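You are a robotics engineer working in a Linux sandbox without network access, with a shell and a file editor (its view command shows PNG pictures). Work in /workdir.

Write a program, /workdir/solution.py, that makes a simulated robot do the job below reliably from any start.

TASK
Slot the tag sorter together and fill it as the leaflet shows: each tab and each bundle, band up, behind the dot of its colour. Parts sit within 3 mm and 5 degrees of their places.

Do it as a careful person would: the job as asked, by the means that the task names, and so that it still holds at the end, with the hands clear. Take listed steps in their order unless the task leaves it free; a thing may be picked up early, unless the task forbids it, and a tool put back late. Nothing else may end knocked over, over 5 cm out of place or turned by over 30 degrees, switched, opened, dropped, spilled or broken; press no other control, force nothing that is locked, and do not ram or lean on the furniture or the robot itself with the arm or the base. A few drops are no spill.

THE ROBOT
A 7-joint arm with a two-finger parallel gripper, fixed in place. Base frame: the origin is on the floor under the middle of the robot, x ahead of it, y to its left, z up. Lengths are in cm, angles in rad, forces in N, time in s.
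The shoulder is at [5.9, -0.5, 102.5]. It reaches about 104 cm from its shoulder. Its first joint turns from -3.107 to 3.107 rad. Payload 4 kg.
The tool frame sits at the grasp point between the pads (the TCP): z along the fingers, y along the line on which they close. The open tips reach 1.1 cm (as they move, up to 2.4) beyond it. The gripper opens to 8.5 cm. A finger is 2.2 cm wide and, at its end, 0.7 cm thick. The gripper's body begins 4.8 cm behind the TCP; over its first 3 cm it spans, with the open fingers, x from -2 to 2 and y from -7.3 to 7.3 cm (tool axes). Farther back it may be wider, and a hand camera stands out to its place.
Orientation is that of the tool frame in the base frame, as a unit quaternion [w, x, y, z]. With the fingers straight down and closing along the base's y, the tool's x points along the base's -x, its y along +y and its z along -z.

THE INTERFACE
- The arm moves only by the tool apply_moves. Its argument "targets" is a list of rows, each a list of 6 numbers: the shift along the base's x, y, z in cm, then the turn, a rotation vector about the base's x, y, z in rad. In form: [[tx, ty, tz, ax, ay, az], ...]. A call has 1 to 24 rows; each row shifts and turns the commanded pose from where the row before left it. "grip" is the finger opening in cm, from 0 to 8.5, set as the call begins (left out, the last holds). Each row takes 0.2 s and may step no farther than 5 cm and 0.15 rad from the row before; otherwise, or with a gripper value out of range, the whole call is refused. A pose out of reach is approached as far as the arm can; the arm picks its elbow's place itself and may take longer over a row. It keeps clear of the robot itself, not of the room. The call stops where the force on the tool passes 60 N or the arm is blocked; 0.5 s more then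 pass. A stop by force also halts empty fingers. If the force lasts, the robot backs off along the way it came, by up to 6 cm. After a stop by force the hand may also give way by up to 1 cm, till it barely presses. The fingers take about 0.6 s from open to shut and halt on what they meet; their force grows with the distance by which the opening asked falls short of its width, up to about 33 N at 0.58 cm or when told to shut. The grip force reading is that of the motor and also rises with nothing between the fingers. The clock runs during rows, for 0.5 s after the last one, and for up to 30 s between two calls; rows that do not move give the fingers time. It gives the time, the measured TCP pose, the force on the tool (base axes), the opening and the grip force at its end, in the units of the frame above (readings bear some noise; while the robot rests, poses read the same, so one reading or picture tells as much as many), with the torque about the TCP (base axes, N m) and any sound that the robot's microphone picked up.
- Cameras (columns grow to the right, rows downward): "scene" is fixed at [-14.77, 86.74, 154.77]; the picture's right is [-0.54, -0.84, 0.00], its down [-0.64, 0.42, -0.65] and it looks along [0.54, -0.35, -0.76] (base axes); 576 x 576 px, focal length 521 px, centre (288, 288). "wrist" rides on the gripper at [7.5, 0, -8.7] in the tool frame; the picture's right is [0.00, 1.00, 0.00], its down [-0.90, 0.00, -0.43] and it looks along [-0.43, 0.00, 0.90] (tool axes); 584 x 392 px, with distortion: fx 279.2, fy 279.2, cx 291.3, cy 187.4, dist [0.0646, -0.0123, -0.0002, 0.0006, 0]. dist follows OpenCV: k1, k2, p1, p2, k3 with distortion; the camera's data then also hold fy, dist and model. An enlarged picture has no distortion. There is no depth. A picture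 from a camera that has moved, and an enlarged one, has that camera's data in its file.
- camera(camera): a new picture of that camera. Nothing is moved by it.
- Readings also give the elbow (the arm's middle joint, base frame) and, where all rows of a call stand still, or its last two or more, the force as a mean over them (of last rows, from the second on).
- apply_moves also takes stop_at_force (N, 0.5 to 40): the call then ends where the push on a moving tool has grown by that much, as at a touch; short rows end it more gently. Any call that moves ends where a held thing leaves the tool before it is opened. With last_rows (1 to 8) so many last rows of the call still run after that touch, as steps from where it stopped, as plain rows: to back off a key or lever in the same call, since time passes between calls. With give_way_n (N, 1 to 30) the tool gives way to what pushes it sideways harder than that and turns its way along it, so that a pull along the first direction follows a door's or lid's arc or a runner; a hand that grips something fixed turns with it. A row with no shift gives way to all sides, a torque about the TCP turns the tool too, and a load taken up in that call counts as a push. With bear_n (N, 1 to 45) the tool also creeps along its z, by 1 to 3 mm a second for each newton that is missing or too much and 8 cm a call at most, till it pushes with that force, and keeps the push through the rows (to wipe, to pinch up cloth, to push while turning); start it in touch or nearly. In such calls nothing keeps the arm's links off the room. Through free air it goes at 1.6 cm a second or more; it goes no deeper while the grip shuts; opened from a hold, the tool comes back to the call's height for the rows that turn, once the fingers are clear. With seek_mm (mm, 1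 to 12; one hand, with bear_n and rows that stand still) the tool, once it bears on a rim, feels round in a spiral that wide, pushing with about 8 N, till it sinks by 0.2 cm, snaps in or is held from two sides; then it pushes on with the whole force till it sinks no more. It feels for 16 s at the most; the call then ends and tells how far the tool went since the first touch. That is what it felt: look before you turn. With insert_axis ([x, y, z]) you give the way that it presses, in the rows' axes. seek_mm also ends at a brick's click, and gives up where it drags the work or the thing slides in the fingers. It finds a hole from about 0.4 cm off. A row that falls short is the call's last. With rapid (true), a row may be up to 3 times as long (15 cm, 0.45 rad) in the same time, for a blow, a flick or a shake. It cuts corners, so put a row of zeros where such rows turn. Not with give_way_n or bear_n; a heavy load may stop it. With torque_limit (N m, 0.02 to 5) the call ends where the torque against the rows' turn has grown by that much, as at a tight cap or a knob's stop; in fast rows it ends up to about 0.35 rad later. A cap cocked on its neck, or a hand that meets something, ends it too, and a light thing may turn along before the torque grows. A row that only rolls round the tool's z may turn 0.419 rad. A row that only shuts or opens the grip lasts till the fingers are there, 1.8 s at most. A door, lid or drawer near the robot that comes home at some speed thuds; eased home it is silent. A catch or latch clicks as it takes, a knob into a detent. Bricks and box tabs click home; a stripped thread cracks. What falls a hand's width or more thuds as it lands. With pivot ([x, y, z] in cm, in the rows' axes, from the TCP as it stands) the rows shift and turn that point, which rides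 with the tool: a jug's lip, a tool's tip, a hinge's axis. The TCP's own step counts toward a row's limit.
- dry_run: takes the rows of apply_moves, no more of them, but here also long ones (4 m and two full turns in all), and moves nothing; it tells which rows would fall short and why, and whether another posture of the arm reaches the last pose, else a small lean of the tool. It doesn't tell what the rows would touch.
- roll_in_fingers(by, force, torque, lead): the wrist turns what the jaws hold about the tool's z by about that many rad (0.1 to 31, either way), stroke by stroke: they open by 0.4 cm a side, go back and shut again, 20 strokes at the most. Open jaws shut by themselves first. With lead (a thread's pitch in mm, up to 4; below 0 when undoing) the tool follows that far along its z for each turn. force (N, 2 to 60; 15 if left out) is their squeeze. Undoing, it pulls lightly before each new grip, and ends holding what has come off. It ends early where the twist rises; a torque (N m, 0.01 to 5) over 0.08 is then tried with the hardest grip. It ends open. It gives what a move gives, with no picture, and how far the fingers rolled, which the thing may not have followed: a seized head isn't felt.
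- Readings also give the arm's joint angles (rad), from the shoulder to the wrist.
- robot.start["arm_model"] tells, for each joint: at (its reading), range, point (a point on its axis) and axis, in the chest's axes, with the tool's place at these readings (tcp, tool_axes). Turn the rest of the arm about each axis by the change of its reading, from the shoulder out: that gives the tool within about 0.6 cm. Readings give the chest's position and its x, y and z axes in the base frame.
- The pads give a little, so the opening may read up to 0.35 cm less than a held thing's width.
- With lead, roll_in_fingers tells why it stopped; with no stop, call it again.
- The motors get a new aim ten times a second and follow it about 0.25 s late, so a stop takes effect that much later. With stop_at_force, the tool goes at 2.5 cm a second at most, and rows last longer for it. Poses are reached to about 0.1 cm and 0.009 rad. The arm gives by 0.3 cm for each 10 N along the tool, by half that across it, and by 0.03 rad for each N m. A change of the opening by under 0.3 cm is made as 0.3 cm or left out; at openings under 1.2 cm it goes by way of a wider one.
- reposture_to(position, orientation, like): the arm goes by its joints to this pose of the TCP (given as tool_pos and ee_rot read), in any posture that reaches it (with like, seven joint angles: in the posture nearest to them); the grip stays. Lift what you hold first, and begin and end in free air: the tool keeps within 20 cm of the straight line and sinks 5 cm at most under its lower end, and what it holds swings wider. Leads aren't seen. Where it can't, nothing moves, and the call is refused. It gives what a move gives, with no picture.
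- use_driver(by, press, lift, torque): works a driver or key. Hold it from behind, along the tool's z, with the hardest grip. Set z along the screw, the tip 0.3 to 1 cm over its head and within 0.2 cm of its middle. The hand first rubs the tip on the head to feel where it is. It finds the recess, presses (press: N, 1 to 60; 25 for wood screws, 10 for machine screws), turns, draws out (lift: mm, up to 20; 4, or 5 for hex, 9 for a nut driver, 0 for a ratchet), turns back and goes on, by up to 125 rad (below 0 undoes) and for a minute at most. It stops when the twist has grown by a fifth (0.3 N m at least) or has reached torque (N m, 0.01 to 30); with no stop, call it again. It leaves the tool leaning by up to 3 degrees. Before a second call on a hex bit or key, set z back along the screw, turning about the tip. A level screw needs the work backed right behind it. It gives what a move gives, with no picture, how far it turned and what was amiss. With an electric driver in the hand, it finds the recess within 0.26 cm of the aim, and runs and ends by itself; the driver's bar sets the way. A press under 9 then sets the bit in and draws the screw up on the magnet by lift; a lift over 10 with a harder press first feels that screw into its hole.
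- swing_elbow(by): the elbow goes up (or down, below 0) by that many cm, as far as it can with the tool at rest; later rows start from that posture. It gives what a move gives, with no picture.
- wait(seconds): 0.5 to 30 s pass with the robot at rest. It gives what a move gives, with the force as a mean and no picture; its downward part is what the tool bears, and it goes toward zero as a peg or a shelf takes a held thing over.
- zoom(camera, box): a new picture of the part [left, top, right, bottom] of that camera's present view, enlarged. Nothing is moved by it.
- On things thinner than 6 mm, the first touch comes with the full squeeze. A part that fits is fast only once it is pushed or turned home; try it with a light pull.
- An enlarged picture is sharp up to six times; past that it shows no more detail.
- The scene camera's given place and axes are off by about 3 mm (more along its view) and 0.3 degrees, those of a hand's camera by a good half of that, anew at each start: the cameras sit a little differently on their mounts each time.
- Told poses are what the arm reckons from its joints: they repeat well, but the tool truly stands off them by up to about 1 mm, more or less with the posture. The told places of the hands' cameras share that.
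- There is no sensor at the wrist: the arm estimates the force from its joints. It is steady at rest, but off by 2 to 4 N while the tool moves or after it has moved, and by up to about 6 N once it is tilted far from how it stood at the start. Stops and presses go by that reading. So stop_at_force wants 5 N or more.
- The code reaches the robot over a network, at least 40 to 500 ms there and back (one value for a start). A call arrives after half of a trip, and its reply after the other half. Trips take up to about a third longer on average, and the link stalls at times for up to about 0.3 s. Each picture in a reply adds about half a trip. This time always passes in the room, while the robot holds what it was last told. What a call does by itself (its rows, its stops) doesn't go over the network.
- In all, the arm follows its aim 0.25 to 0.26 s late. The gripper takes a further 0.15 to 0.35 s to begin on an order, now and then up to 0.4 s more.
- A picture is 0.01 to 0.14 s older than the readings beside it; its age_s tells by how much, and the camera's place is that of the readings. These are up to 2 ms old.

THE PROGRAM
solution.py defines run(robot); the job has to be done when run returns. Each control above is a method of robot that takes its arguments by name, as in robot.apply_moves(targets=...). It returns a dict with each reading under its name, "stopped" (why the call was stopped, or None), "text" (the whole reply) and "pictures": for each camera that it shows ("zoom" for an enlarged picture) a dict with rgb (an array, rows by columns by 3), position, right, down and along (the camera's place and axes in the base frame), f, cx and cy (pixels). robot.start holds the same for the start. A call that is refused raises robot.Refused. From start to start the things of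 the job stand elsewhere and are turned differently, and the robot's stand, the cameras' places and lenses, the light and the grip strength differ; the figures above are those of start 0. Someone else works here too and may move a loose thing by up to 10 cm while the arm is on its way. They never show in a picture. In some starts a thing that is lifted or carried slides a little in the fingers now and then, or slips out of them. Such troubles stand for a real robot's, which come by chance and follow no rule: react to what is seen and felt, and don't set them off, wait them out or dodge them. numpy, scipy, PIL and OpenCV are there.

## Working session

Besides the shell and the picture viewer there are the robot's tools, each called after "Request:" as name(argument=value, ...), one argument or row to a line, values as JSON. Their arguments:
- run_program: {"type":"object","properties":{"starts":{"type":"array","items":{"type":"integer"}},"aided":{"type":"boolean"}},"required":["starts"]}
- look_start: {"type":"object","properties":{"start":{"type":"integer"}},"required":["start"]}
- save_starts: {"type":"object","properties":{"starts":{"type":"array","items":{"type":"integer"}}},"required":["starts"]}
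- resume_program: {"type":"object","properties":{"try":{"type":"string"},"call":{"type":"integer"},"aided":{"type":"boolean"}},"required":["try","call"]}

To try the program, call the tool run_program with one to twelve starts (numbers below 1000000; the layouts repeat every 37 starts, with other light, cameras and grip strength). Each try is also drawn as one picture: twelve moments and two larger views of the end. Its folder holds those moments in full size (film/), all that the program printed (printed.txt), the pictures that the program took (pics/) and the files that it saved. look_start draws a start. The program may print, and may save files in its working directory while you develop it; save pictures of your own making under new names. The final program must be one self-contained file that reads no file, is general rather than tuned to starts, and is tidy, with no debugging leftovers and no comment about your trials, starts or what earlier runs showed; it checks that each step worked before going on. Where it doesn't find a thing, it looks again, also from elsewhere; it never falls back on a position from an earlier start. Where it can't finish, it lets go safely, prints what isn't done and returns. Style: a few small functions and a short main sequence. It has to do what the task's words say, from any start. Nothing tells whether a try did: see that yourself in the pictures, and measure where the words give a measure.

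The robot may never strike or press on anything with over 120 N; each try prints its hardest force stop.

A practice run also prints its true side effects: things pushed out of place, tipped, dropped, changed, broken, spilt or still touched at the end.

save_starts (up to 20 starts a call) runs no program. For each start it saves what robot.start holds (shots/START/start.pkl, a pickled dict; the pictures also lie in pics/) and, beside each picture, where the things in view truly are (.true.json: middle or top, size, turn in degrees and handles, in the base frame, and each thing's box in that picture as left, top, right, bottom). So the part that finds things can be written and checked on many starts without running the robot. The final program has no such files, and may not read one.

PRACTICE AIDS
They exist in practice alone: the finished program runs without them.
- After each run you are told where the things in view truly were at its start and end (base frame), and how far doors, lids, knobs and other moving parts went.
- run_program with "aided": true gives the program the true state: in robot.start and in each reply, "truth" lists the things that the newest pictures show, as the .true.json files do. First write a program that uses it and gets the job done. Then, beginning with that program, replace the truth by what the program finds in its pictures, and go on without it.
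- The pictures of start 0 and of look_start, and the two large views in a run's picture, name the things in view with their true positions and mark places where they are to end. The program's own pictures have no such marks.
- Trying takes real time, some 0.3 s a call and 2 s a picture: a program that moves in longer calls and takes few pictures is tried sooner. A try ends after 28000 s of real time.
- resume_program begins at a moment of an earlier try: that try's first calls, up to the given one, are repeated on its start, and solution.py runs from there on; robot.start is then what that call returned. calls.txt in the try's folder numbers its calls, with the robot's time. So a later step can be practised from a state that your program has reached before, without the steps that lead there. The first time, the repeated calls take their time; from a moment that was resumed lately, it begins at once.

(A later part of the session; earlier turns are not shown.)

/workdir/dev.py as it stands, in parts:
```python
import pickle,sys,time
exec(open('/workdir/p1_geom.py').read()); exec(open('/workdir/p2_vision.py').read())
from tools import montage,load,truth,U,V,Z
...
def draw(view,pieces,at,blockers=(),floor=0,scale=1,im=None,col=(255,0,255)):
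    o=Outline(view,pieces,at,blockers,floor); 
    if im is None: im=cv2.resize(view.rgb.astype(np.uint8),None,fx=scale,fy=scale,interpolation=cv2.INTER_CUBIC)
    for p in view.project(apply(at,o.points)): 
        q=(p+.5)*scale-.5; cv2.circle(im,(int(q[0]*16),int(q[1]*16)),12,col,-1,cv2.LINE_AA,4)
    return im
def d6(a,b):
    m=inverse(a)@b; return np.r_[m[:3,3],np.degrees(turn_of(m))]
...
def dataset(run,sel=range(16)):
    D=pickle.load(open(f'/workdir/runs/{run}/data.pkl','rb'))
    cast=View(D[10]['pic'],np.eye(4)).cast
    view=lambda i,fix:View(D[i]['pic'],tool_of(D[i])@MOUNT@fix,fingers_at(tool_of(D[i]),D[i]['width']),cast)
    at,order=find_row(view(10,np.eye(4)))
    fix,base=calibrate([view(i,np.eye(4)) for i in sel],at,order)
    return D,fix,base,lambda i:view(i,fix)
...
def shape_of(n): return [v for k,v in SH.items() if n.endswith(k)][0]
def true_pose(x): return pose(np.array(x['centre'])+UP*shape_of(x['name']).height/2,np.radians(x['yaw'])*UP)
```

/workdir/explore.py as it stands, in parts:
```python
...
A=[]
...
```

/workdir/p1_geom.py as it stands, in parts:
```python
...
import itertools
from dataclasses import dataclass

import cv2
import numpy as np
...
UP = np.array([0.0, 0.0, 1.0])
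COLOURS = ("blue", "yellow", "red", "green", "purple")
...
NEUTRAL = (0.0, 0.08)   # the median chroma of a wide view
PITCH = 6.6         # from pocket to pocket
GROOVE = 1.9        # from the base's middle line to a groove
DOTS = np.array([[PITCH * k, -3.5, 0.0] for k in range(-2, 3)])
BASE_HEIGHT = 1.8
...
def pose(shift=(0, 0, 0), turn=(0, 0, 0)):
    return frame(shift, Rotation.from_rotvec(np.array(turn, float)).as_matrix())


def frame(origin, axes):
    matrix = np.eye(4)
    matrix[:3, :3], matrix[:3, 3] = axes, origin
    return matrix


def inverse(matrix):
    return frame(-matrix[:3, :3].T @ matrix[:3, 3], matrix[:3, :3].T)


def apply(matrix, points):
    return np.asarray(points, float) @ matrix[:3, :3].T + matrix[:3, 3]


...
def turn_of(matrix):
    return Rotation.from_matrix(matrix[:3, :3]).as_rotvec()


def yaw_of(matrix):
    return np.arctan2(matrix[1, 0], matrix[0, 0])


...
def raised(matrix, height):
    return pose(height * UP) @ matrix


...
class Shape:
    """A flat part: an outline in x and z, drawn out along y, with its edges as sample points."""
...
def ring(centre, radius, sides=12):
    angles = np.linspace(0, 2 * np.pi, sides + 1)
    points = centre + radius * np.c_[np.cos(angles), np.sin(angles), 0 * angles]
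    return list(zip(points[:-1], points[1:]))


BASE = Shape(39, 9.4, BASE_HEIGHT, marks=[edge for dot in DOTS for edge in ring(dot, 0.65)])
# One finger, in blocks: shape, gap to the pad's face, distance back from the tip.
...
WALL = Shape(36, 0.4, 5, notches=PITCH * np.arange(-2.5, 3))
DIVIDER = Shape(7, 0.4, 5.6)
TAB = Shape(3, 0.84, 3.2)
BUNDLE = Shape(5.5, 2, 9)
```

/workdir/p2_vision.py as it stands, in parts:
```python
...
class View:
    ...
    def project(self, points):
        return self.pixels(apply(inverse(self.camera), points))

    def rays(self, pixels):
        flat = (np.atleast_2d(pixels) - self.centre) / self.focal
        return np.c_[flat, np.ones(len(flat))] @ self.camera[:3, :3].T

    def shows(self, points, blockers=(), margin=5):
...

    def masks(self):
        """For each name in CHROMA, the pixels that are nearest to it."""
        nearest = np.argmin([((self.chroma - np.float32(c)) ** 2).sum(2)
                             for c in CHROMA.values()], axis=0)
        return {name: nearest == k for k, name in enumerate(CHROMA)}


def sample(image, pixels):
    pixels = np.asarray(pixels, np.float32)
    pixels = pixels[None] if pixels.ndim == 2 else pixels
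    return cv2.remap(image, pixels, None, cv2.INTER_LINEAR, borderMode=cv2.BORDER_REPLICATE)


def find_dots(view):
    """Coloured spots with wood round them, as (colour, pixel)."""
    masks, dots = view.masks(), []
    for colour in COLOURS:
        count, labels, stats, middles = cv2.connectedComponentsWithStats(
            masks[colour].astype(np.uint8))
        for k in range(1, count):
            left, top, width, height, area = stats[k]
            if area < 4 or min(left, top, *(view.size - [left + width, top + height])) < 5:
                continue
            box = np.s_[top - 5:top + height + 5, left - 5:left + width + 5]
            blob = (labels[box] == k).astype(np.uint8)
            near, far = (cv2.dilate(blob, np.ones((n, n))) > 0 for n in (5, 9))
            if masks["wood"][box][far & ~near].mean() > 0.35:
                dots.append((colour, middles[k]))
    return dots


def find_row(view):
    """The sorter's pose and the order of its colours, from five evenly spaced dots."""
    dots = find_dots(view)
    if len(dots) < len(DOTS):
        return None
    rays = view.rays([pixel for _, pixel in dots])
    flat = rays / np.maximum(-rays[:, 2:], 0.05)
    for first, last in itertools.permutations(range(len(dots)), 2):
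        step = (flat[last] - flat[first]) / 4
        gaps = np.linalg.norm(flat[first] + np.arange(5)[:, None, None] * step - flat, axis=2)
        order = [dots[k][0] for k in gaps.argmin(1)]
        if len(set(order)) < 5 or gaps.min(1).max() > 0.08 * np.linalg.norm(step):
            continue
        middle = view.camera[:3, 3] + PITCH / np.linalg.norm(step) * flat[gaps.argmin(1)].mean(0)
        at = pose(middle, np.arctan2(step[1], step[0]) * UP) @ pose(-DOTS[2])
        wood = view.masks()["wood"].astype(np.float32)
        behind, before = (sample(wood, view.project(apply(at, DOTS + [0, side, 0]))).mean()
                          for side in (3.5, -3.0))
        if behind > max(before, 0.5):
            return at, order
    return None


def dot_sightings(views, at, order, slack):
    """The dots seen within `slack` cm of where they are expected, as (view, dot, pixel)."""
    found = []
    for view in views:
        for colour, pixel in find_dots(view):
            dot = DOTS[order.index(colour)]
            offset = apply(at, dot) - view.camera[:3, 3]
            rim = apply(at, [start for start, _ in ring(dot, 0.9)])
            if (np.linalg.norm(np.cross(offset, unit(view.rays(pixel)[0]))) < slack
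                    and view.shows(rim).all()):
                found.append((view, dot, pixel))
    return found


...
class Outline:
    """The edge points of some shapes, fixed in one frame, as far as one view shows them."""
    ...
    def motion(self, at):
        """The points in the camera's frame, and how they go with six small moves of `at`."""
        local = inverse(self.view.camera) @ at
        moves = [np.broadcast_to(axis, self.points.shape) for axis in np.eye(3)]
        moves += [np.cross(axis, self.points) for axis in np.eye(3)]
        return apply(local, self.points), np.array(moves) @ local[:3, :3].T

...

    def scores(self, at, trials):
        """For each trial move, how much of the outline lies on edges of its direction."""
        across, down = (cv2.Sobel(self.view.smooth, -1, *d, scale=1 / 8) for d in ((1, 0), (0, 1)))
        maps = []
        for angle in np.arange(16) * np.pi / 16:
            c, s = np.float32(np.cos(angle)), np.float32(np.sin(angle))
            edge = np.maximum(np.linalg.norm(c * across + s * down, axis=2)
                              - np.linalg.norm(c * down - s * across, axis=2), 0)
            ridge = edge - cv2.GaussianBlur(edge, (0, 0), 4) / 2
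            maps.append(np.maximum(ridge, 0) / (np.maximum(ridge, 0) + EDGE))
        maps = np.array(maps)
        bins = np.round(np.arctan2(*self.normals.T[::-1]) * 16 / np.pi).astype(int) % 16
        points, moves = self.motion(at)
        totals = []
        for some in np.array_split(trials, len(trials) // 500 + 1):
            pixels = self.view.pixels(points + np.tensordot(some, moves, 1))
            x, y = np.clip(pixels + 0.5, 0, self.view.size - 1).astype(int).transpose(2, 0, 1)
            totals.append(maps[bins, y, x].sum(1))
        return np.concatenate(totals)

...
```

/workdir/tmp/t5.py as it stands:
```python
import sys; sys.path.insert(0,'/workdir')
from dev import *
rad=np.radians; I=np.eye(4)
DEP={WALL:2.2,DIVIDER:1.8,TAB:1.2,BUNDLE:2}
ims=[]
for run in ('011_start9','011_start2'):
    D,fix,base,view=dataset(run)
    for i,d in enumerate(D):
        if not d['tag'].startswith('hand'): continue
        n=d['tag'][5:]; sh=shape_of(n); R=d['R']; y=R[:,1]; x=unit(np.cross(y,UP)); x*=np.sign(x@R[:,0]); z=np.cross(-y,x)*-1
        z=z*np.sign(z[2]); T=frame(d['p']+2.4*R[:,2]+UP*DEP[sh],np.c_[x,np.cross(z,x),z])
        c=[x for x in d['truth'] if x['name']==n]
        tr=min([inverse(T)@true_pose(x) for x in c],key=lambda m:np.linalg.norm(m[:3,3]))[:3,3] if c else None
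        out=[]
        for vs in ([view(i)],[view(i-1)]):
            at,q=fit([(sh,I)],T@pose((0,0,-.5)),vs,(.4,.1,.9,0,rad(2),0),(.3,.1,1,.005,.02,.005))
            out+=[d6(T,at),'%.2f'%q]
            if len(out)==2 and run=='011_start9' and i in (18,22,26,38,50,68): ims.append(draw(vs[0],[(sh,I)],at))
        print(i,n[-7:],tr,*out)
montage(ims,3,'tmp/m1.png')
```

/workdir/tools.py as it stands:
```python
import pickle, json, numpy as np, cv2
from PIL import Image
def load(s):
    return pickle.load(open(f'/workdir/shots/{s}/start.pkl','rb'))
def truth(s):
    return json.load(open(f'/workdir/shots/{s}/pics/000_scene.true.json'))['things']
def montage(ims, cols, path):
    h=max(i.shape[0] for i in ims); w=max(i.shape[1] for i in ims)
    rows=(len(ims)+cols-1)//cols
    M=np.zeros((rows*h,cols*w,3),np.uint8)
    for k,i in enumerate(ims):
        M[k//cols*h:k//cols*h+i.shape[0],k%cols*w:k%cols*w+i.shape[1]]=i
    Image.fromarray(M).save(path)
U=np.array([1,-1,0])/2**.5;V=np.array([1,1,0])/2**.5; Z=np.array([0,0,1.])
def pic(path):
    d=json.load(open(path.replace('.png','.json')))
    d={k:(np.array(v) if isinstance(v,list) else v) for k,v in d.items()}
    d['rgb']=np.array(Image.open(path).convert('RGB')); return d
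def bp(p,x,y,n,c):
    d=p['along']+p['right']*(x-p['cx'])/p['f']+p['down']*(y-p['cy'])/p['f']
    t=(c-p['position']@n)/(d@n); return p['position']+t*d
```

```bash
cd /workdir && python3 - <<'E'
s=open('p2_vision.py').read()
a=s.index('    def scores'); 
s=s[:a]+'''    def scores(self, at, trials, weights):
        """For each trial move, how much of the outline lies on edges of its direction."""
        maps = self.view.edge_maps
        bins = np.round(np.arctan2(*self.normals.T[::-1]) * len(maps) / np.pi).astype(int) % len(maps)
        points, moves = self.motion(at)
        totals = []
        for some in np.array_split(trials, len(trials) // 500 + 1):
            pixels = self.view.pixels(points + np.tensordot(some, moves, 1))
            x, y = np.clip(pixels + 0.5, 0, self.view.size - 1).astype(int).transpose(2, 0, 1)
            totals.append(maps[bins, y, x] @ weights)
        return np.concatenate(totals)

    def misses(self, pixels, width):
        """How far across each point the strongest near edge lies, and its strength (0 to 1)."""
        steps = np.arange(-width - 1, width + 1.01, 0.25)
        line = sample(self.view.smooth, pixels[:, None] + steps[:, None] * self.normals[:, None])
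        edge = np.linalg.norm(line[:, 6:] - line[:, :-6], axis=2) / 1.5
        peaks = (edge[:, 1:-1] >= edge[:, 2:]) & (edge[:, 1:-1] > edge[:, :-2])
        strength = peaks * edge[:, 1:-1] / (edge[:, 1:-1] + FAINT)
        steps = steps[4:-4]
        best = (strength * (1 - 0.3 * (steps / width) ** 2)).argmax(1)
        return steps[best], strength[np.arange(len(best)), best]


def say_of(rates, span):
    """Weights that give each free move the same say, however few points show it."""
    scaled = rates * span
    say = np.sum(scaled @ np.linalg.inv(scaled.T @ scaled + 50 * np.eye(6)) * scaled, axis=1)
    return say / max(say.sum(), 1e-9)


def search(outlines, at, span, spread):
    """The pose within `span` of `at` that lays the outlines best on edges."""
    rates = [outline.rates(at)[1] for outline in outlines]
    weights = np.split(say_of(np.vstack(rates), span), np.cumsum([len(r) for r in rates])[:-1])
    counts = span * np.percentile(np.abs(np.vstack(rates)), 97, axis=0) / 1.5
    while np.prod(2 * np.ceil(counts) + 1) > 30000:
        counts /= 1.1
    trials = np.array(list(itertools.product(
        *(np.linspace(-s, s, 2 * int(np.ceil(n)) + 1) for s, n in zip(span, counts)))))
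    scores = sum(outline.scores(at, trials, w) for outline, w in zip(outlines, weights))
    best = trials[(scores - 0.01 * ((trials / spread) ** 2).sum(1)).argmax()]
    return at @ pose(best[:3], best[3:])


def fit(pieces, start, views, span, spread, blockers=(), floor=0):
    """Lays the edges of `pieces`, fixed in a frame near `start`, on the edges in the views.

    `span` is how far to search and `spread` how far off `start` is expected to
    be, as three shifts and three turns in its frame. Returns the frame's pose
    and the share of the outline that lies on edges.
    """
    def outlines(at):
        found = [Outline(view, pieces, at, blockers, floor) for view in views]
        return [outline for outline in found if len(outline.points) > 10]

    span, spread, seen = np.array(span, float), np.array(spread, float), outlines(start)
    at = search(seen, start, span, spread) if seen else start
    seen = outlines(at)
    if not seen:
        return start, 0.0
    for width in (4, 3, 2, 2, 2):
        pixels, rates = zip(*(outline.rates(at) for outline in seen))
        miss, strength = np.hstack([o.misses(p, width) for o, p in zip(seen, pixels)])
        rates, moved, step = np.vstack(rates), offset(start, at), np.zeros(6)
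        for _ in range(4):
            weights = strength ** 2 / (1 + ((miss - rates @ step) / (0.4 * width)) ** 2) ** 2 / 2
            step = np.linalg.solve(rates.T * weights @ rates + np.diag(spread ** -2),
                                   rates.T * weights @ miss - moved / spread ** 2)
        at = at @ pose(step[:3], step[3:])
    return at, say_of(rates, span) @ ((strength > 0.4) & (np.abs(miss) < 1.6))

'''
s=s.replace('''    def masks(self):
''','''    @cached_property
    def edge_maps(self):
        """For 16 directions, how clear an edge (0 to 1) lies across each at each pixel."""
        across, down = (cv2.Sobel(self.smooth, -1, *d, scale=1 / 8) for d in ((1, 0), (0, 1)))
        xx, yy, xy = (across ** 2).sum(2), (down ** 2).sum(2), (across * down).sum(2)
        maps = []
        for angle in np.arange(16, dtype=np.float32) * np.float32(np.pi / 8):
            lead = (xx - yy) / 2 * np.cos(angle) + xy * np.sin(angle)
            edge = np.maximum(np.sqrt(np.abs((xx + yy) / 2 + lead))
                              - np.sqrt(np.abs((xx + yy) / 2 - lead)), 0)
            ridge = np.maximum(edge - cv2.GaussianBlur(edge, (0, 0), 4) / 2, 0)
            maps.append(ridge / (ridge + FAINT))
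        return np.array(maps, np.float16)

    @cached_property
    def masks(self):
''').replace('view.masks()','view.masks')
s=s.replace("offset = apply(at, dot) - view.camera[:3, 3]","towards = apply(at, dot) - view.camera[:3, 3]").replace("np.cross(offset, unit","np.cross(towards, unit")
open('p2_vision.py','w').write(s)
s=open('p1_geom.py').read()
s=s.replace('from dataclasses import dataclass\n','from dataclasses import dataclass\nfrom functools import cached_property\n')
s=s.replace('PITCH = 6.6','FAINT = 0.12        # contrast of a faint edge\nPITCH = 6.6')
s=s.replace('def yaw_of','''def offset(start, end):
    """The three shifts and three turns that lead from one pose to another, in its own axes."""
    between = inverse(start) @ end
    return np.r_[between[:3, 3], turn_of(between)]


def yaw_of''')
s=s.replace('TAB = Shape(3, 0.84, 3.2)','TAB = Shape(3, 0.84, 3.2, marks=[((x, -0.22, -1.8), (x, 0.22, -1.8)) for x in (-1.5, 1.5)])')
s=s.replace('BUNDLE = Shape(5.5, 2, 9)','''BUNDLE = Shape(5.5, 2, 9, marks=band(5.5, 2, -1.5))''')
s=s.replace('BASE = Shape(','''def band(length, thickness, z):
    corners = np.array([(1, 1), (1, -1), (-1, -1), (-1, 1), (1, 1)]) * (length / 2, thickness / 2)
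    points = np.c_[corners, np.full(5, z)]
    return list(zip(points[:-1], points[1:]))


BASE = Shape(''')
open('p1_geom.py','w').write(s)
E
sed -i 's/(.4,.1,.9,0,rad(2),0),(.3,.1,1,.005,.02,.005)/(.2,.1,.9,0,0,0),(.08,.1,1,.005,.006,.005)/' tmp/t5.py; python3 tmp/t5.py | cut -c1-130
cat > tmp/t8.py <<'E'
import sys; sys.path.insert(0,'/workdir')
from dev import *
rad=np.radians; I=np.eye(4)
DOTONLY=Shape(39,9.4,1.8,marks=[e for d in DOTS for e in ring(d,.65)]); n0=len(Shape(39,9.4,1.8).points)
EDGES=Shape(39,9.4,1.8); DOTONLY.points=DOTONLY.points[n0:]; DOTONLY.tangents=DOTONLY.tangents[n0:]
W=[(WALL,pose((0,s*1.9,4.2))) for s in (-1,1)]
for run in ('011_start9','011_start2'):
    D,fix,base,view=dataset(run)
    for i in (19,23,25,27,29,31,35,37):
        v=[view(i)]; w=W[:1] if i==19 else W; bl=[(s,base@p) for s,p in w]; out=[]
        for pc,b in (([(DOTONLY,I)],bl),([(EDGES,I)],bl),(w[:1],bl[1:]+[(BASE,base)]),(w[1:] or w,bl[:1]*(len(w)-1)+[(BASE,base)]),(w+[(BASE,I)],[])):
            at,q=fit(pc,base,v,(.3,.3,0,0,0,0),(.3,.3,.001,.0001,.0001,.003),b); out+=[d6(base,at)[:2],'%.2f'%q]
        print(i,D[i]['tag'][:8],*out)
E
python3 tmp/t8.py
```

```text
18 ng wall [ 0.01 -0.04 -0.01] [ 0.01  0.04 -0.07  0.04  0.01  0.07] 0.96 [ 0.02  0.04 -0.07 -0.    0.01  0.05] 0.97
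22 ng wall [-0.03  0.01  0.07] [-0.01  0.04 -0.01  0.07 -0.07  0.03] 0.98 [ 0.    0.04  0.03  0.08 -0.07 -0.01] 0.94
26 divider [-0.06  0.   -0.07] [ 0.07  0.04 -0.03 -0.07 -0.1  -0.09] 0.81 [ 0.03  0.04 -0.08 -0.04 -0.04 -0.04] 0.81
30 divider [-0.11  0.03 -0.07] [-0.04  0.04 -0.12 -0.07 -0.02 -0.05] 0.99 [-0.01  0.04 -0.09 -0.03  0.   -0.04] 0.95
34 divider [-0.05  0.06 -0.12] [-0.01  0.05 -0.19 -0.01  0.03 -0.08] 0.98 [-0.01  0.04 -0.19 -0.05 -0.03 -0.04] 0.99
38 divider [ 0.06 -0.    0.03] [ 0.04  0.04 -0.02 -0.02 -0.03 -0.07] 0.82 [ 0.05  0.04 -0.04  0.   -0.04 -0.04] 0.98
42 divider [ 0.01  0.01 -0.01] [ 0.06  0.04 -0.04 -0.03  0.02 -0.09] 1.00 [ 0.06  0.03 -0.06 -0.02 -0.07 -0.04] 0.94
46 divider [ 0.03 -0.01 -0.02] [ 0.07  0.04 -0.09  0.01 -0.01 -0.1 ] 0.94 [-0.03  0.03 -0.27  0.    0.   -0.02] 0.76
50 ize tab [-0.01  0.   -0.04] [ 0.03  0.04 -0.13  0.08  0.05  0.03] 0.70 [ 0.01  0.05 -0.16 -0.01  0.02 -0.02] 0.89
54 ize tab [ 0.06  0.06 -0.01] [ 0.04  0.03 -0.2   0.04 -0.02  0.  ] 0.76 [-0.    0.01 -0.29  0.02  0.01  0.  ] 0.87
59 ize tab [ 0.01  0.02 -0.  ] [ 0.02  0.03 -0.07 -0.07 -0.07  0.  ] 0.77 [-0.    0.01 -0.08 -0.   -0.   -0.  ] 0.89
63 ize tab [-0.02 -0.01 -0.03] [ 0.03  0.01 -0.1  -0.04  0.06  0.01] 0.73 [-0.01 -0.   -0.14 -0.01  0.01 -0.  ] 1.00
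68  bundle [ 0.   -0.01  0.09] [-0.02  0.02 -0.02 -0.17 -0.25  0.02] 0.94 [-0.    0.04 -0.01 -0.17 -0.16 -0.03] 0.87
72  bundle [0.07 0.05 0.07] [ 0.03  0.04 -0.07  0.31 -0.09  0.02] 0.83 [ 0.05  0.04 -0.08  0.2  -0.03  0.05] 0.89
76  bundle [-2.63 -0.    1.51] [-0.02  0.05 -0.33 -0.03  0.01  0.01] 0.55 [ 0.    0.05 -0.77  0.   -0.02  0.01] 0.67
80  bundle [-2.51 -0.01  1.43] [-0.01  0.01 -0.88 -0.02  0.01 -0.02] 0.56 [-0.    0.03 -0.89  0.01 -0.    0.  ] 0.59
18 ng wall [ 0.04 -0.02  0.05] [-0.04  0.02 -0.03 -0.08 -0.06 -0.06] 0.97 [-0.03  0.02 -0.03 -0.08 -0.06 -0.07] 0.94
22 ng wall [-0.04 -0.03  0.07] [-0.09  0.02  0.04 -0.13 -0.2  -0.09] 1.00 [-0.04  0.02  0.07 -0.15 -0.12 -0.09] 0.92
26 divider [-0.04  0.08  0.02] [ 0.01  0.01  0.05 -0.13 -0.01 -0.04] 0.68 [ 0.02  0.01  0.07 -0.07 -0.05 -0.03] 0.81
30 divider [-0.06  0.07 -0.02] [ 0.01  0.01  0.06 -0.11  0.   -0.06] 0.74 [ 0.03  0.01  0.07 -0.07 -0.03 -0.04] 0.87
34 divider [0.04 0.08 0.05] [-0.04  0.    0.   -0.13 -0.02 -0.05] 0.99 [ 0.01 -0.    0.05 -0.04 -0.03 -0.03] 0.99
38 divider [ 0.01  0.08 -0.67] [-0.06  0.   -0.75 -0.08  0.07  0.01] 0.92 [-0.03  0.02 -0.73 -0.06  0.02 -0.23] 0.93
42 divider [-0.09  0.04  0.  ] [ 0.01  0.    0.02 -0.17 -0.02 -0.04] 0.66 [ 0.03  0.    0.02 -0.08 -0.05 -0.02] 0.87
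46 divider [-0.08  0.1   0.02] [-0.04  0.01  0.02 -0.02 -0.01 -0.04] 0.98 [ 0.    0.    0.02 -0.07 -0.04 -0.04] 1.00
50 ize tab [0.09 0.01 0.01] [ 0.02  0.02 -0.03  0.09  0.01  0.02] 0.72 [ 0.02  0.01 -0.04 -0.01  0.01 -0.  ] 0.86
54 ize tab [-0.07  0.01 -0.  ] [-0.06  0.    0.05  0.02 -0.03  0.01] 0.81 [-0.02 -0.02  0.07  0.03 -0.02  0.03] 0.84
59 ize tab [-0.11  0.06 -0.02] [-0.   -0.02 -0.08  0.02 -0.01 -0.  ] 0.52 [-0.02 -0.03  0.33  0.01  0.03  0.  ] 0.68
63 ize tab [-0.02 -0.06  0.03] [ 0.01  0.02  0.    0.05 -0.01  0.01] 0.64 [ 0.   -0.02 -0.09  0.02 -0.   -0.01] 0.74
68  bundle [ 0.01 -0.05  0.05] [-0.11  0.02 -0.05 -0.12  0.03 -0.09] 0.83 [-0.09 -0.   -0.04 -0.05  0.08 -0.07] 0.87
72  bundle [ 0.04 -0.01 -0.51] [-0.    0.   -0.52  0.04  0.13  0.02] 0.84 [-0.04 -0.   -0.57 -0.05  0.08 -0.02] 0.97
76  bundle [-0.03 -0.02 -0.06] [-0.11  0.01 -0.06 -0.09  0.15 -0.02] 0.82 [-0.09  0.   -0.04 -0.04  0.12 -0.09] 0.85
80  bundle [-2.86  0.01  3.83] [-0.    0.01 -0.76  0.01  0.02  0.06] 0.52 [-0.01  0.    0.38 -0.    0.08  0.03] 0.67
19 post lon [-0.   -0.12] 0.57 [-0.    0.11] 0.94 [-0.03  0.05] 0.93 [-0.03  0.05] 0.93 [-0.03  0.05] 0.83
23 post lon [ 0.04 -0.08] 0.56 [-0.   -0.03] 0.85 [-0.02  0.06] 0.96 [0.03 0.06] 0.96 [0.   0.06] 0.83
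25 hover di [0. 0.] 0.00 [-0.02  0.12] 0.97 [-0.08  0.13] 0.83 [-0.02  0.12] 0.93 [-0.03  0.14] 0.87
27 post div [-0.03  0.11] 0.55 [-0.06  0.03] 0.97 [-0.11  0.13] 0.94 [-0.11  0.12] 0.95 [-0.11  0.12] 0.89
29 hover di [0. 0.] 0.00 [-0.    0.19] 0.76 [-0.02  0.12] 0.80 [-0.05  0.12] 0.82 [-0.03  0.12] 0.79
31 post div [-0.09 -0.04] 0.57 [-0.03  0.01] 0.99 [-0.07  0.08] 0.85 [-0.06  0.06] 0.85 [-0.06  0.07] 0.81
35 post div [0.   0.12] 0.55 [-0.    0.03] 0.98 [-0.03  0.12] 0.88 [-0.03  0.11] 0.94 [-0.03  0.12] 0.83
37 hover di [0. 0.] 0.00 [-0.01  0.26] 0.77 [-0.08  0.12] 0.82 [-0.08  0.11] 0.80 [-0.07  0.11] 0.81
19 post lon [0.07 0.02] 0.62 [-0.   -0.02] 0.58 [-0.03  0.09] 0.97 [-0.03  0.09] 0.97 [-0.03  0.09] 0.83
23 post lon [ 0.04 -0.03] 0.62 [-0.   -0.03] 0.82 [-0.06  0.07] 0.90 [-0.01  0.02] 0.98 [-0.03  0.06] 0.82
25 hover di [0. 0.] 0.00 [-0.    0.23] 0.79 [-0.01  0.17] 0.95 [0.03 0.13] 0.89 [0.   0.16] 0.90
27 post div [0.04 0.01] 0.60 [-0.02  0.05] 0.87 [-0.05  0.14] 0.95 [-0.06  0.1 ] 0.90 [-0.05  0.11] 0.91
29 hover di [0. 0.] 0.00 [-0.03  0.28] 0.84 [-0.01  0.17] 0.84 [-0.03  0.13] 0.79 [-0.02  0.15] 0.83
31 post div [0.04 0.03] 0.56 [-0.04  0.06] 0.83 [-0.07  0.17] 0.88 [-0.08  0.11] 0.86 [-0.07  0.17] 0.79
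35 post div [-0.01 -0.05] 0.56 [0.   0.01] 0.77 [-0.04  0.12] 0.84 [-0.05  0.07] 0.85 [-0.04  0.09] 0.78
37 hover di [0. 0.] 0.00 [-0.01  0.23] 0.80 [-0.07  0.13] 0.86 [-0.06  0.1 ] 0.81 [-0.05  0.12] 0.78
```

```bash
cd /workdir && cat > tmp/t9.py <<'E'
import sys; sys.path.insert(0,'/workdir')
from dev import *
rad=np.radians; I=np.eye(4)
def peaks(xs,L,th=.05):
    g=np.linalg.norm(np.gradient(L,axis=0),axis=1)/ (xs[1]-xs[0])*.02
    return ' '.join('%.2f(%.2f)'%(xs[k],g[k]) for k in range(3,len(g)-3) if g[k]==g[k-3:k+4].max() and g[k]>th)
ims=[]
for run in ('011_start9','011_start2'):
    D,fix,base,view=dataset(run)
    for i in (1,3):
        v=view(i)
        for vv,dot,px in dot_sightings([v],base,list(COLOURS),1):
            r=v.rays(px)[0]; c=v.camera[:3,3]+r*(base[2,3]-v.camera[2,3])/r[2]
            rs=np.arange(.3,1,.01); P=c+np.array([[[x*np.cos(a),x*np.sin(a),0] for x in rs] for a in np.arange(0,6.28,.1)])
            print('dot',peaks(rs,sample(v.smooth,v.project(P)).mean(0),.1),end='; ')
    print()
    for i in (50,54,59,63,68,72):
        d=D[i]; n=d['tag'][5:]; v=view(i); sh=shape_of(n); x=[x for x in d['truth'] if x['name']==n][0]; T=true_pose(x)
        if T[:3,0]@d['R'][:,0]<0: T=T@pose(turn=np.pi*UP)
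        zs=np.arange(-sh.height-.5,.5,.02); P=np.array([[[sh.length/2,y,z] for z in zs] for y in np.arange(-.1,.11,.05)])
        print(n,peaks(zs,sample(v.smooth,v.project(apply(T,P))).mean(0),.04))
        if i in (54,59,63) and run=='011_start2': ims.append(draw(v,[(sh,I)],T,scale=2)[:,380:780])
montage(ims,3,'tmp/m1.png')
E
python3 tmp/t9.py
```

```text
dot 0.69(0.56); dot 0.68(0.49); dot 0.71(0.71); dot 0.69(0.62); 
yellow size tab -1.80(1.04) -1.34(0.04) -0.18(0.28) 0.02(0.31) 0.24(0.04)
green size tab -1.80(1.32) -0.16(0.24) 0.00(0.12) 0.12(0.10) 0.26(0.05)
blue size tab -1.74(2.01) -0.08(0.26) 0.08(0.12) 0.38(0.07)
red size tab -1.80(1.52) -0.16(0.23) 0.02(0.17)
green tag bundle -9.18(0.32) -9.04(0.22) -8.92(0.07) -1.54(0.41) -0.20(0.28) -0.04(0.12)
red tag bundle -9.20(0.38) -9.04(0.46) -1.42(0.38) -0.06(0.21) 0.12(0.08)
dot 0.68(0.62); dot 0.68(0.51); dot 0.70(0.71); dot 0.69(0.63); 
yellow size tab -1.54(1.23) 0.08(0.46) 0.28(0.30)
green size tab -2.08(0.04) -1.58(2.18) -0.64(0.04) 0.04(0.42) 0.24(0.18)
blue size tab -3.18(0.05) -2.80(0.72) -1.96(1.07) -1.56(0.73) -1.34(0.05) -0.80(0.05) -0.22(0.34) -0.06(0.10) 0.04(0.12) 0.18(0.09) 0.32(0.05)
red size tab -3.56(0.39) -2.66(1.25) -1.76(0.43) -0.14(0.35) 0.08(0.27) 0.40(0.06)
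green tag bundle -9.04(0.08) -8.92(0.09) -8.58(0.13) -8.42(0.10) -1.32(0.41) -0.00(0.30) 0.20(0.10)
red tag bundle -9.32(0.14) -9.24(0.15) -9.16(0.15) -9.04(0.11) -8.80(0.09) -8.66(0.09) -1.30(0.35) 0.08(0.23) 0.24(0.07)
```

View /workdir/tmp/m1.png

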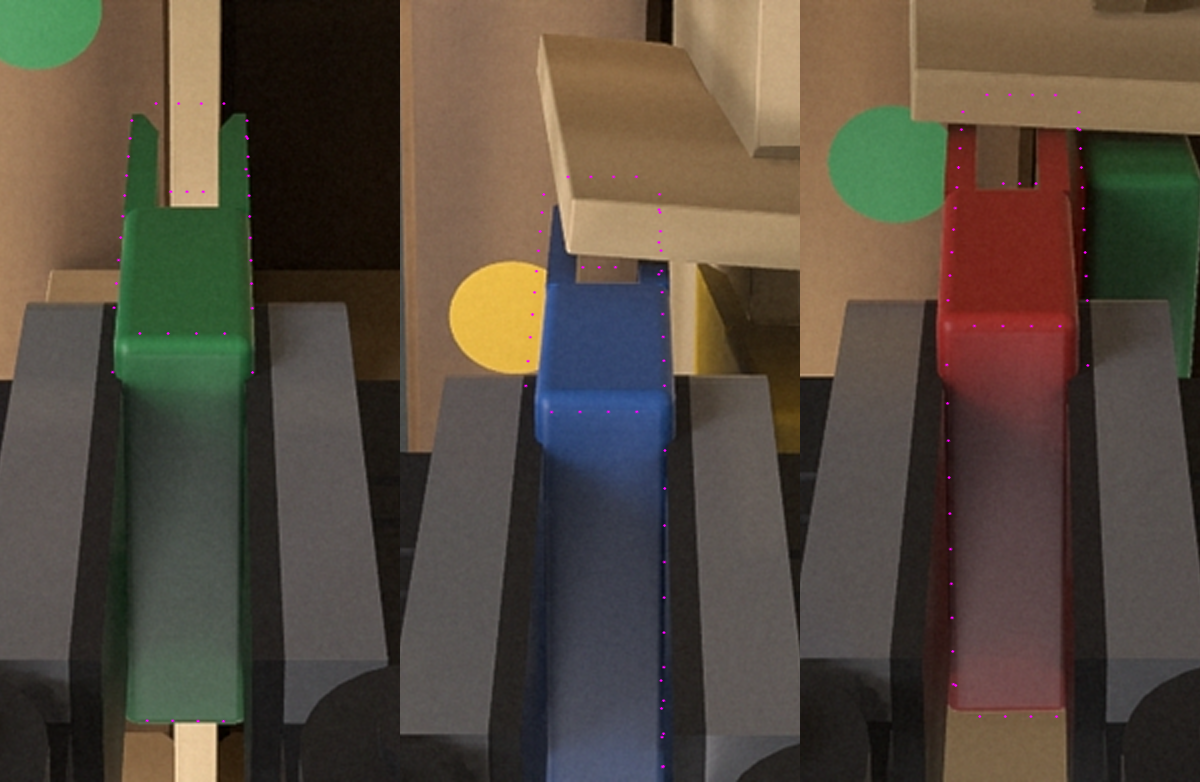

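```bash
cd /workdir && sed -i 's/\[PITCH \* k, -3.5, 0.0\]/[PITCH * k, -3.6, 0.0]/; s/Shape(39, 9.4,/Shape(39, 9.6,/; s/ring(dot, 0.65)/ring(dot, 0.69)/' p1_geom.py && sed -i 's/for side in (3.5, -3.0))/for side in (3.6, -3.0))/' p2_vision.py && cat >> p2_vision.py <<'E'

def patches(views, names, centre, level, share):
    """Where, on the level plane `level` over `centre`, the views agree on seeing `names`.

    Whatever stands higher or lower shifts from view to view and drops out.
    Returns each patch as its pose, length and width.
    """
    cell = 0.125
    x, y = np.meshgrid(np.arange(-52, 52, cell), np.arange(-28, 28, cell))
    grid = apply(centre, np.dstack([x, y, np.full_like(x, level)]))
    votes, voters = np.zeros((2, *x.shape))
    for view in views:
        pixels = view.project(grid)
        seen = sample(view.free, pixels) > 0.99
        votes += seen * sample(np.float32(sum(view.masks[name] for name in names)), pixels)
        voters += seen
    agreed = np.uint8((voters >= 2) & (votes >= share * voters))
    agreed = cv2.morphologyEx(agreed, cv2.MORPH_CLOSE, np.ones((5, 5)))
    found = []
    for contour in cv2.findContours(agreed, cv2.RETR_LIST, cv2.CHAIN_APPROX_SIMPLE)[0]:
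        middle, size, angle = cv2.minAreaRect(contour)
        yaw = np.radians(angle + 90 * (size[1] > size[0]))
        at = centre @ pose((*(np.array(middle) * cell + (x[0, 0], y[0, 0])), level), yaw * UP)
        found.append((at, max(size) * cell, min(size) * cell))
    return found

E
python3 - <<'E'
s=open('p2_vision.py').read()
s=s.replace('''    @cached_property
    def edge_maps''','''    @cached_property
    def free(self):
        """1 where the picture is clear of the fingers and of its own border, else 0."""
        free = np.zeros(self.light.shape, np.float32)
        free[1:-1, 1:-1] = 1
        for shape, at in self.fingers:
            hull = cv2.convexHull(np.int32(self.project(apply(at, shape.corners))))
            cv2.fillConvexPoly(free, hull, 0)
        return free

    @cached_property
    def edge_maps''')
open('p2_vision.py','w').write(s)
E
cat > tmp/t10.py <<'E'
import sys; sys.path.insert(0,'/workdir')
from dev import *
rad=np.radians; I=np.eye(4)
for run in ('011_start9','011_start2'):
    D,fix,base,view=dataset(run); vs=[view(i) for i in range(8,16)]
    for sh,names,top,lev,share in [(WALL,['wood',*COLOURS],3.2,3.0,.9),(DIVIDER,['wood',*COLOURS],3.8,3.6,.9)]+[(TAB,[c],1.6,1.3,.65) for c in COLOURS]+[(BUNDLE,[c],7.2,7.0,.65) for c in COLOURS]:
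        t=time.time(); P=patches(vs,names,base,lev,share); t=time.time()-t
        for at,L,W in P:
            if L<.6*sh.length: continue
            s=''
            if L<sh.length*1.15+1.5 and W<sh.thickness+2:
                t=time.time(); a,q=fit([(sh,I)],raised(at,top-lev),vs,(.8,.7,.25*(sh is TAB),0,0,.6/sh.length),(1,1,.02+.3*(sh is TAB),.005,.005,.3),floor=base[2,3]-.5); s=(d6(base,a)[[0,1,2,5]],'q %.2f t %.1f'%(q,time.time()-t))
            print(sh.length,names[0],d6(base,at)[[0,1,5]],'%.1f %.1f'%(L,W),*s)
E
python3 tmp/t10.py | cut -c1-120
```

```text
36 wood [ -0.   11.5 180. ] 35.5 1.5 [ -0.02  11.98   3.19 180.  ] q 0.87 t 0.4
36 wood [  0.     0.12 180.  ] 33.8 7.2
7 wood [-0.12 11.61  0.58] 35.2 1.2
7 wood [  3.69   8.12 180.  ] 17.6 0.5
7 wood [ 34.18   1.46 167.47] 6.5 3.4
7 wood [-24.75  -0.69 180.  ] 6.5 0.6 [-24.81  -0.68   3.81 179.61] q 0.96 t 0.2
7 wood [ -0.06   0.19 180.  ] 32.6 6.9
7 wood [34.22 -3.84  6.34] 5.9 2.6
7 wood [ 24.87  -3.88 180.  ] 6.2 2.8
7 wood [-25.27  -4.95 175.24] 5.7 0.9 [-24.83  -5.09   3.8  179.9 ] q 0.98 t 0.0
7 wood [-24.87  -8.88 180.  ] 6.5 1.0 [-24.83  -9.45   3.8  179.74] q 0.89 t 0.1
7 wood [-33.44  -8.81 180.  ] 6.6 1.1 [ -33.52   -9.42    3.8  -179.86] q 0.95 t 0.0
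7 wood [ 34.29  -9.71 170.22] 6.8 2.9
7 wood [ 24.69  -9.5  180.  ] 6.1 3.2
3 blue [  6.44  -9.5  180.  ] 2.9 0.8 [   6.48   -9.51    1.75 -179.83] q 0.92 t 0.1
3 yellow [-13.06  -9.25 180.  ] 2.9 0.8 [-13.03  -9.5    1.74 179.94] q 0.97 t 0.1
3 red [50.5   2.88 90.  ] 2.0 1.5 [49.78  2.72  1.59 91.99] q 0.61 t 0.0
3 red [ 13.    -9.38 180.  ] 3.0 0.8 [  13.     -9.51    1.78 -179.33] q 0.93 t 0.1
3 red [ 36.37 -10.25 180.  ] 3.2 2.2 [  36.51   -9.51    1.4  -179.85] q 0.59 t 0.0
3 green [ -6.44  -9.44 180.  ] 3.1 0.9 [  -6.49   -9.5     1.72 -178.92] q 0.95 t 0.1
3 purple [  0.    -9.56 180.  ] 3.5 0.9 [ -0.    -9.51   1.74 179.63] q 0.92 t 0.1
3 purple [ 26.18 -10.25  92.86] 2.6 2.3 [ 26.91 -10.47   1.49 104.76] q 0.61 t 0.0
5.5 blue [ 33.75  -3.88 180.  ] 5.5 2.0 [ 33.79  -3.92   7.2  179.91] q 0.87 t 0.1
5.5 yellow [ 33.75   1.62 180.  ] 5.5 2.2 [  33.79    1.68    7.2  -180.  ] q 0.93 t 0.1
5.5 red [ 33.75  -9.44 180.  ] 5.5 1.9 [ 33.79  -9.52   7.2  179.69] q 0.94 t 0.0
5.5 green [ 25.12  -3.88 180.  ] 5.8 2.2 [  25.19   -3.92    7.21 -179.87] q 0.93 t 0.1
5.5 purple [ 25.    -9.44 180.  ] 6.0 2.1 [ 25.22  -9.51   7.2  179.99] q 0.96 t 0.0
36 wood [  0.12  11.75 180.  ] 35.5 1.0 [  0.04  11.96   3.2  180.  ] q 0.88 t 0.4
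36 wood [-0.06  0.06  0.  ] 33.6 7.1
7 wood [  0.12  11.62 180.  ] 35.2 1.0
7 wood [  3.37   8.06 180.  ] 16.5 0.4
7 wood [ 34.14   1.43 169.99] 6.6 3.5
7 wood [-24.31  -0.75 180.  ] 7.1 0.5 [-24.71  -0.7    3.79 179.94] q 0.96 t 0.2
7 wood [  0.     0.12 180.  ] 32.5 6.8
7 wood [ 24.88  -3.94 180.  ] 6.2 2.6
7 wood [34.12 -3.93  6.34] 5.9 2.5
7 wood [-25.25  -5.12 180.  ] 6.0 0.8 [ -24.72   -5.11    3.79 -179.61] q 0.99 t 0.0
7 wood [-33.    -5.12 180.  ] 6.0 0.8 [ -33.38   -5.1     3.79 -179.63] q 0.97 t 0.0
7 wood [-24.75  -9.   180.  ] 6.5 1.0 [ -24.73   -9.49    3.8  -179.51] q 0.88 t 0.1
7 wood [-33.32  -8.95   2.49] 6.6 1.1 [-33.42  -9.51   3.8    0.35] q 0.94 t 0.0
7 wood [ 24.81  -9.5  180.  ] 6.4 3.0
7 wood [ 34.23  -9.71 175.6 ] 6.5 3.0
3 blue [  6.37  -9.5  180.  ] 3.0 0.8 [  6.49  -9.47   1.8  179.85] q 0.89 t 0.1
3 red [50.44  2.87 90.  ] 2.0 1.6 [49.7   2.81  1.48 92.83] q 0.69 t 0.0
3 red [ 13.    -9.44 180.  ] 3.0 0.6 [ 13.01  -9.48   1.8  179.75] q 0.91 t 0.1
3 red [ 36.19 -10.31 180.  ] 3.4 2.4 [ 36.44  -9.52   1.46 179.33] q 0.60 t 0.0
3 green [ -6.44  -9.55 176.99] 3.1 1.0 [ -6.46  -9.5    1.76 179.2 ] q 0.94 t 0.1
3 purple [ -0.    -9.56 180.  ] 3.5 0.9 [  0.01  -9.5    1.78 179.8 ] q 0.93 t 0.1
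3 purple [ 26.2  -10.33 176.19] 2.5 2.5 [ 26.49  -9.6    1.7  177.61] q 0.67 t 0.0
5.5 blue [ 33.69  -3.88 180.  ] 5.4 2.0 [ 33.76  -3.89   7.2  179.49] q 0.87 t 0.0
5.5 yellow [ 33.69   1.63 180.  ] 5.4 2.2 [  33.75    1.69    7.2  -179.85] q 0.94 t 0.1
5.5 red [ 33.75  -9.38 180.  ] 5.5 2.0 [  33.78   -9.57    7.2  -179.9 ] q 0.93 t 0.0
5.5 green [ 25.12  -3.94 180.  ] 5.8 2.1 [ 25.17  -3.96   7.19 179.14] q 0.94 t 0.0
5.5 purple [ 24.94  -9.44 180.  ] 5.9 2.1 [ 25.18  -9.59   7.2  179.73] q 0.91 t 0.0
```

```bash
cd /workdir && cat > tmp/t11.py <<'E'
import sys; sys.path.insert(0,'/workdir')
from dev import *
ims=[]
for run in ('011_start9','011_start2'):
    D,fix,base,view=dataset(run); vs=[view(i) for i in range(8,16)]
    cell=.125
    x, y = np.meshgrid(np.arange(-42, 42, cell), np.arange(16, -14, -cell))
    for names,level in ((['wood',*COLOURS],3.0),(['wood',*COLOURS],3.6),(['yellow'],1.3)):
        grid = apply(base, np.dstack([x, y, np.full_like(x, level)]))
        votes, voters = np.zeros((2, *x.shape))
        for v in vs:
            pixels = v.project(grid); seen = sample(v.free, pixels) > 0.99
            votes += seen * sample(cv2.dilate(np.float32(sum(v.masks[name] for name in names)),np.ones((3,3))), pixels); voters += seen
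        r=votes/np.maximum(voters,1); ims.append(np.uint8(np.dstack([r,r*(r>.75),r*(r>.95)])*255))
montage([ims[k] for k in (0,3,1,4,2,5)],2,'tmp/m1.png')
E
python3 tmp/t11.py
```

```text
(no output)
```

View /workdir/tmp/m1.png

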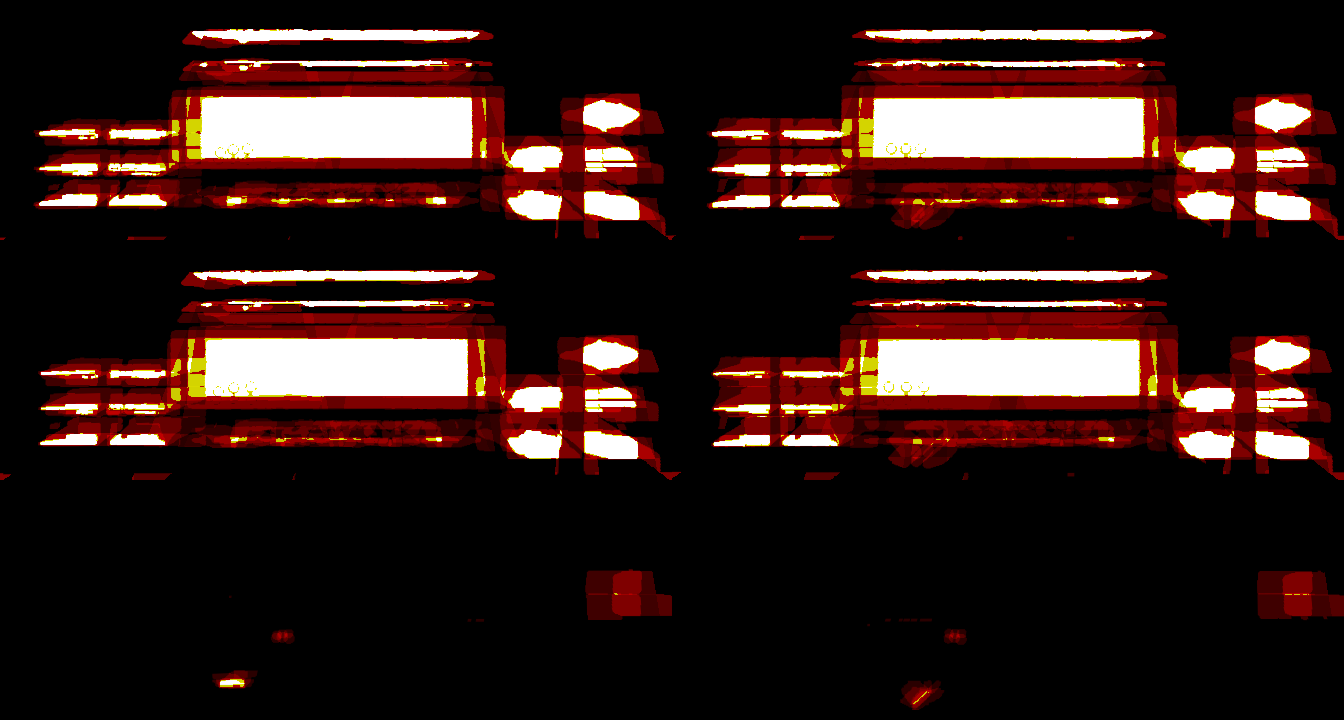

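```bash
cd /workdir && cat > tmp/t12.py <<'E'
import sys; sys.path.insert(0,'/workdir')
from dev import *
from collections import defaultdict
for run in ('011_start9','011_start2','010_start9','010_start2'):
    D,fix,base,view=dataset(run); vs=[view(i) for i in range(8,16)]; A=defaultdict(list); print(run,'cast',vs[0].cast)
    T=[(x['name'],apply(true_pose(x),[[s*shape_of(x['name']).length*.2,0,0] for s in (-1,-.3,.3,1)])) for x in D[0]['truth']]
    T+=[('base',apply(base,[[x,0,0] for x in (-10,0,10)])),('mat',apply(base,[[x,-7,-1.8] for x in (-10,0,10)]+[[30,10,-1.8]])),('table',apply(base,[[x,-15,-1.8] for x in (-10,0,10)]))]
    for v in vs:
        for n,P in T:
            ok=v.shows(P)
            if ok.sum()>1: px=v.project(P[ok]); A[n].append(np.r_[np.median(sample(v.chroma,px)[0],0),np.median(sample(v.light,px))])
    if run[:3]=='011':
      for n,a in A.items(): a=np.array(a); print('%-18s'%n,a.min(0),np.median(a,0),a.max(0))
E
python3 tmp/t12.py
```

```text
011_start9 cast [0.09 0.09]
divider            [0.06 0.22 4.99] [0.07 0.26 5.13] [0.1  0.34 5.21]
yellow size tab    [0.1  0.8  4.91] [0.15 1.07 4.93] [0.16 1.31 5.17]
green size tab     [-0.68  0.07  4.46] [-0.6   0.11  4.74] [-0.46  0.13  4.78]
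base               [0.18 0.37 4.52] [0.2  0.42 4.57] [0.21 0.46 4.62]
mat                [-0.1  -0.01  4.18] [-0.08  0.01  4.25] [-0.08  0.01  4.38]
table              [0.01 0.13 5.15] [0.01 0.13 5.25] [0.01 0.13 5.31]
blue size tab      [-0.49 -0.71  4.62] [-0.41 -0.62  4.83] [-0.3  -0.48  4.96]
red size tab       [0.49 0.29 4.51] [0.75 0.43 4.77] [0.92 0.55 4.92]
blue tag bundle    [-0.47 -0.68  4.8 ] [-0.44 -0.66  4.82] [-0.39 -0.6   4.89]
yellow tag bundle  [0.15 1.06 4.89] [0.16 1.13 4.95] [0.16 1.2  5.02]
red tag bundle     [0.83 0.49 4.73] [0.85 0.5  4.74] [0.87 0.51 4.75]
green tag bundle   [-0.7   0.11  4.68] [-0.64  0.12  4.74] [-0.58  0.13  4.8 ]
long wall          [0.08 0.29 5.  ] [0.09 0.32 5.05] [0.11 0.35 5.1 ]
011_start2 cast [0.06 0.01]
divider            [0.06 0.23 4.95] [0.08 0.29 5.09] [0.1  0.34 5.21]
yellow size tab    [0.13 0.71 4.89] [0.15 0.9  5.06] [0.16 1.16 5.13]
green size tab     [-0.68  0.09  4.45] [-0.6   0.13  4.56] [-0.49  0.14  4.76]
base               [0.18 0.36 4.45] [0.2  0.41 4.56] [0.21 0.46 4.67]
mat                [-0.09 -0.    4.24] [-0.09  0.01  4.34] [-0.08  0.02  4.44]
table              [0.01 0.14 5.17] [0.01 0.14 5.22] [0.01 0.15 5.29]
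blue size tab      [-0.51 -0.72  4.71] [-0.38 -0.58  4.79] [-0.31 -0.51  4.91]
red size tab       [0.6  0.33 4.51] [0.77 0.46 4.63] [0.93 0.56 4.82]
blue tag bundle    [-0.46 -0.66  4.7 ] [-0.42 -0.64  4.73] [-0.39 -0.6   4.77]
yellow tag bundle  [0.16 1.07 4.76] [0.16 1.13 4.94] [0.17 1.18 4.97]
red tag bundle     [0.86 0.5  4.61] [0.86 0.51 4.62] [0.86 0.52 4.63]
green tag bundle   [-0.69  0.12  4.6 ] [-0.64  0.14  4.64] [-0.58  0.14  4.68]
long wall          [0.08 0.29 4.76] [0.09 0.32 4.95] [0.1  0.35 5.07]
010_start9 cast [0.09 0.09]
010_start2 cast [0.06 0.01]
```

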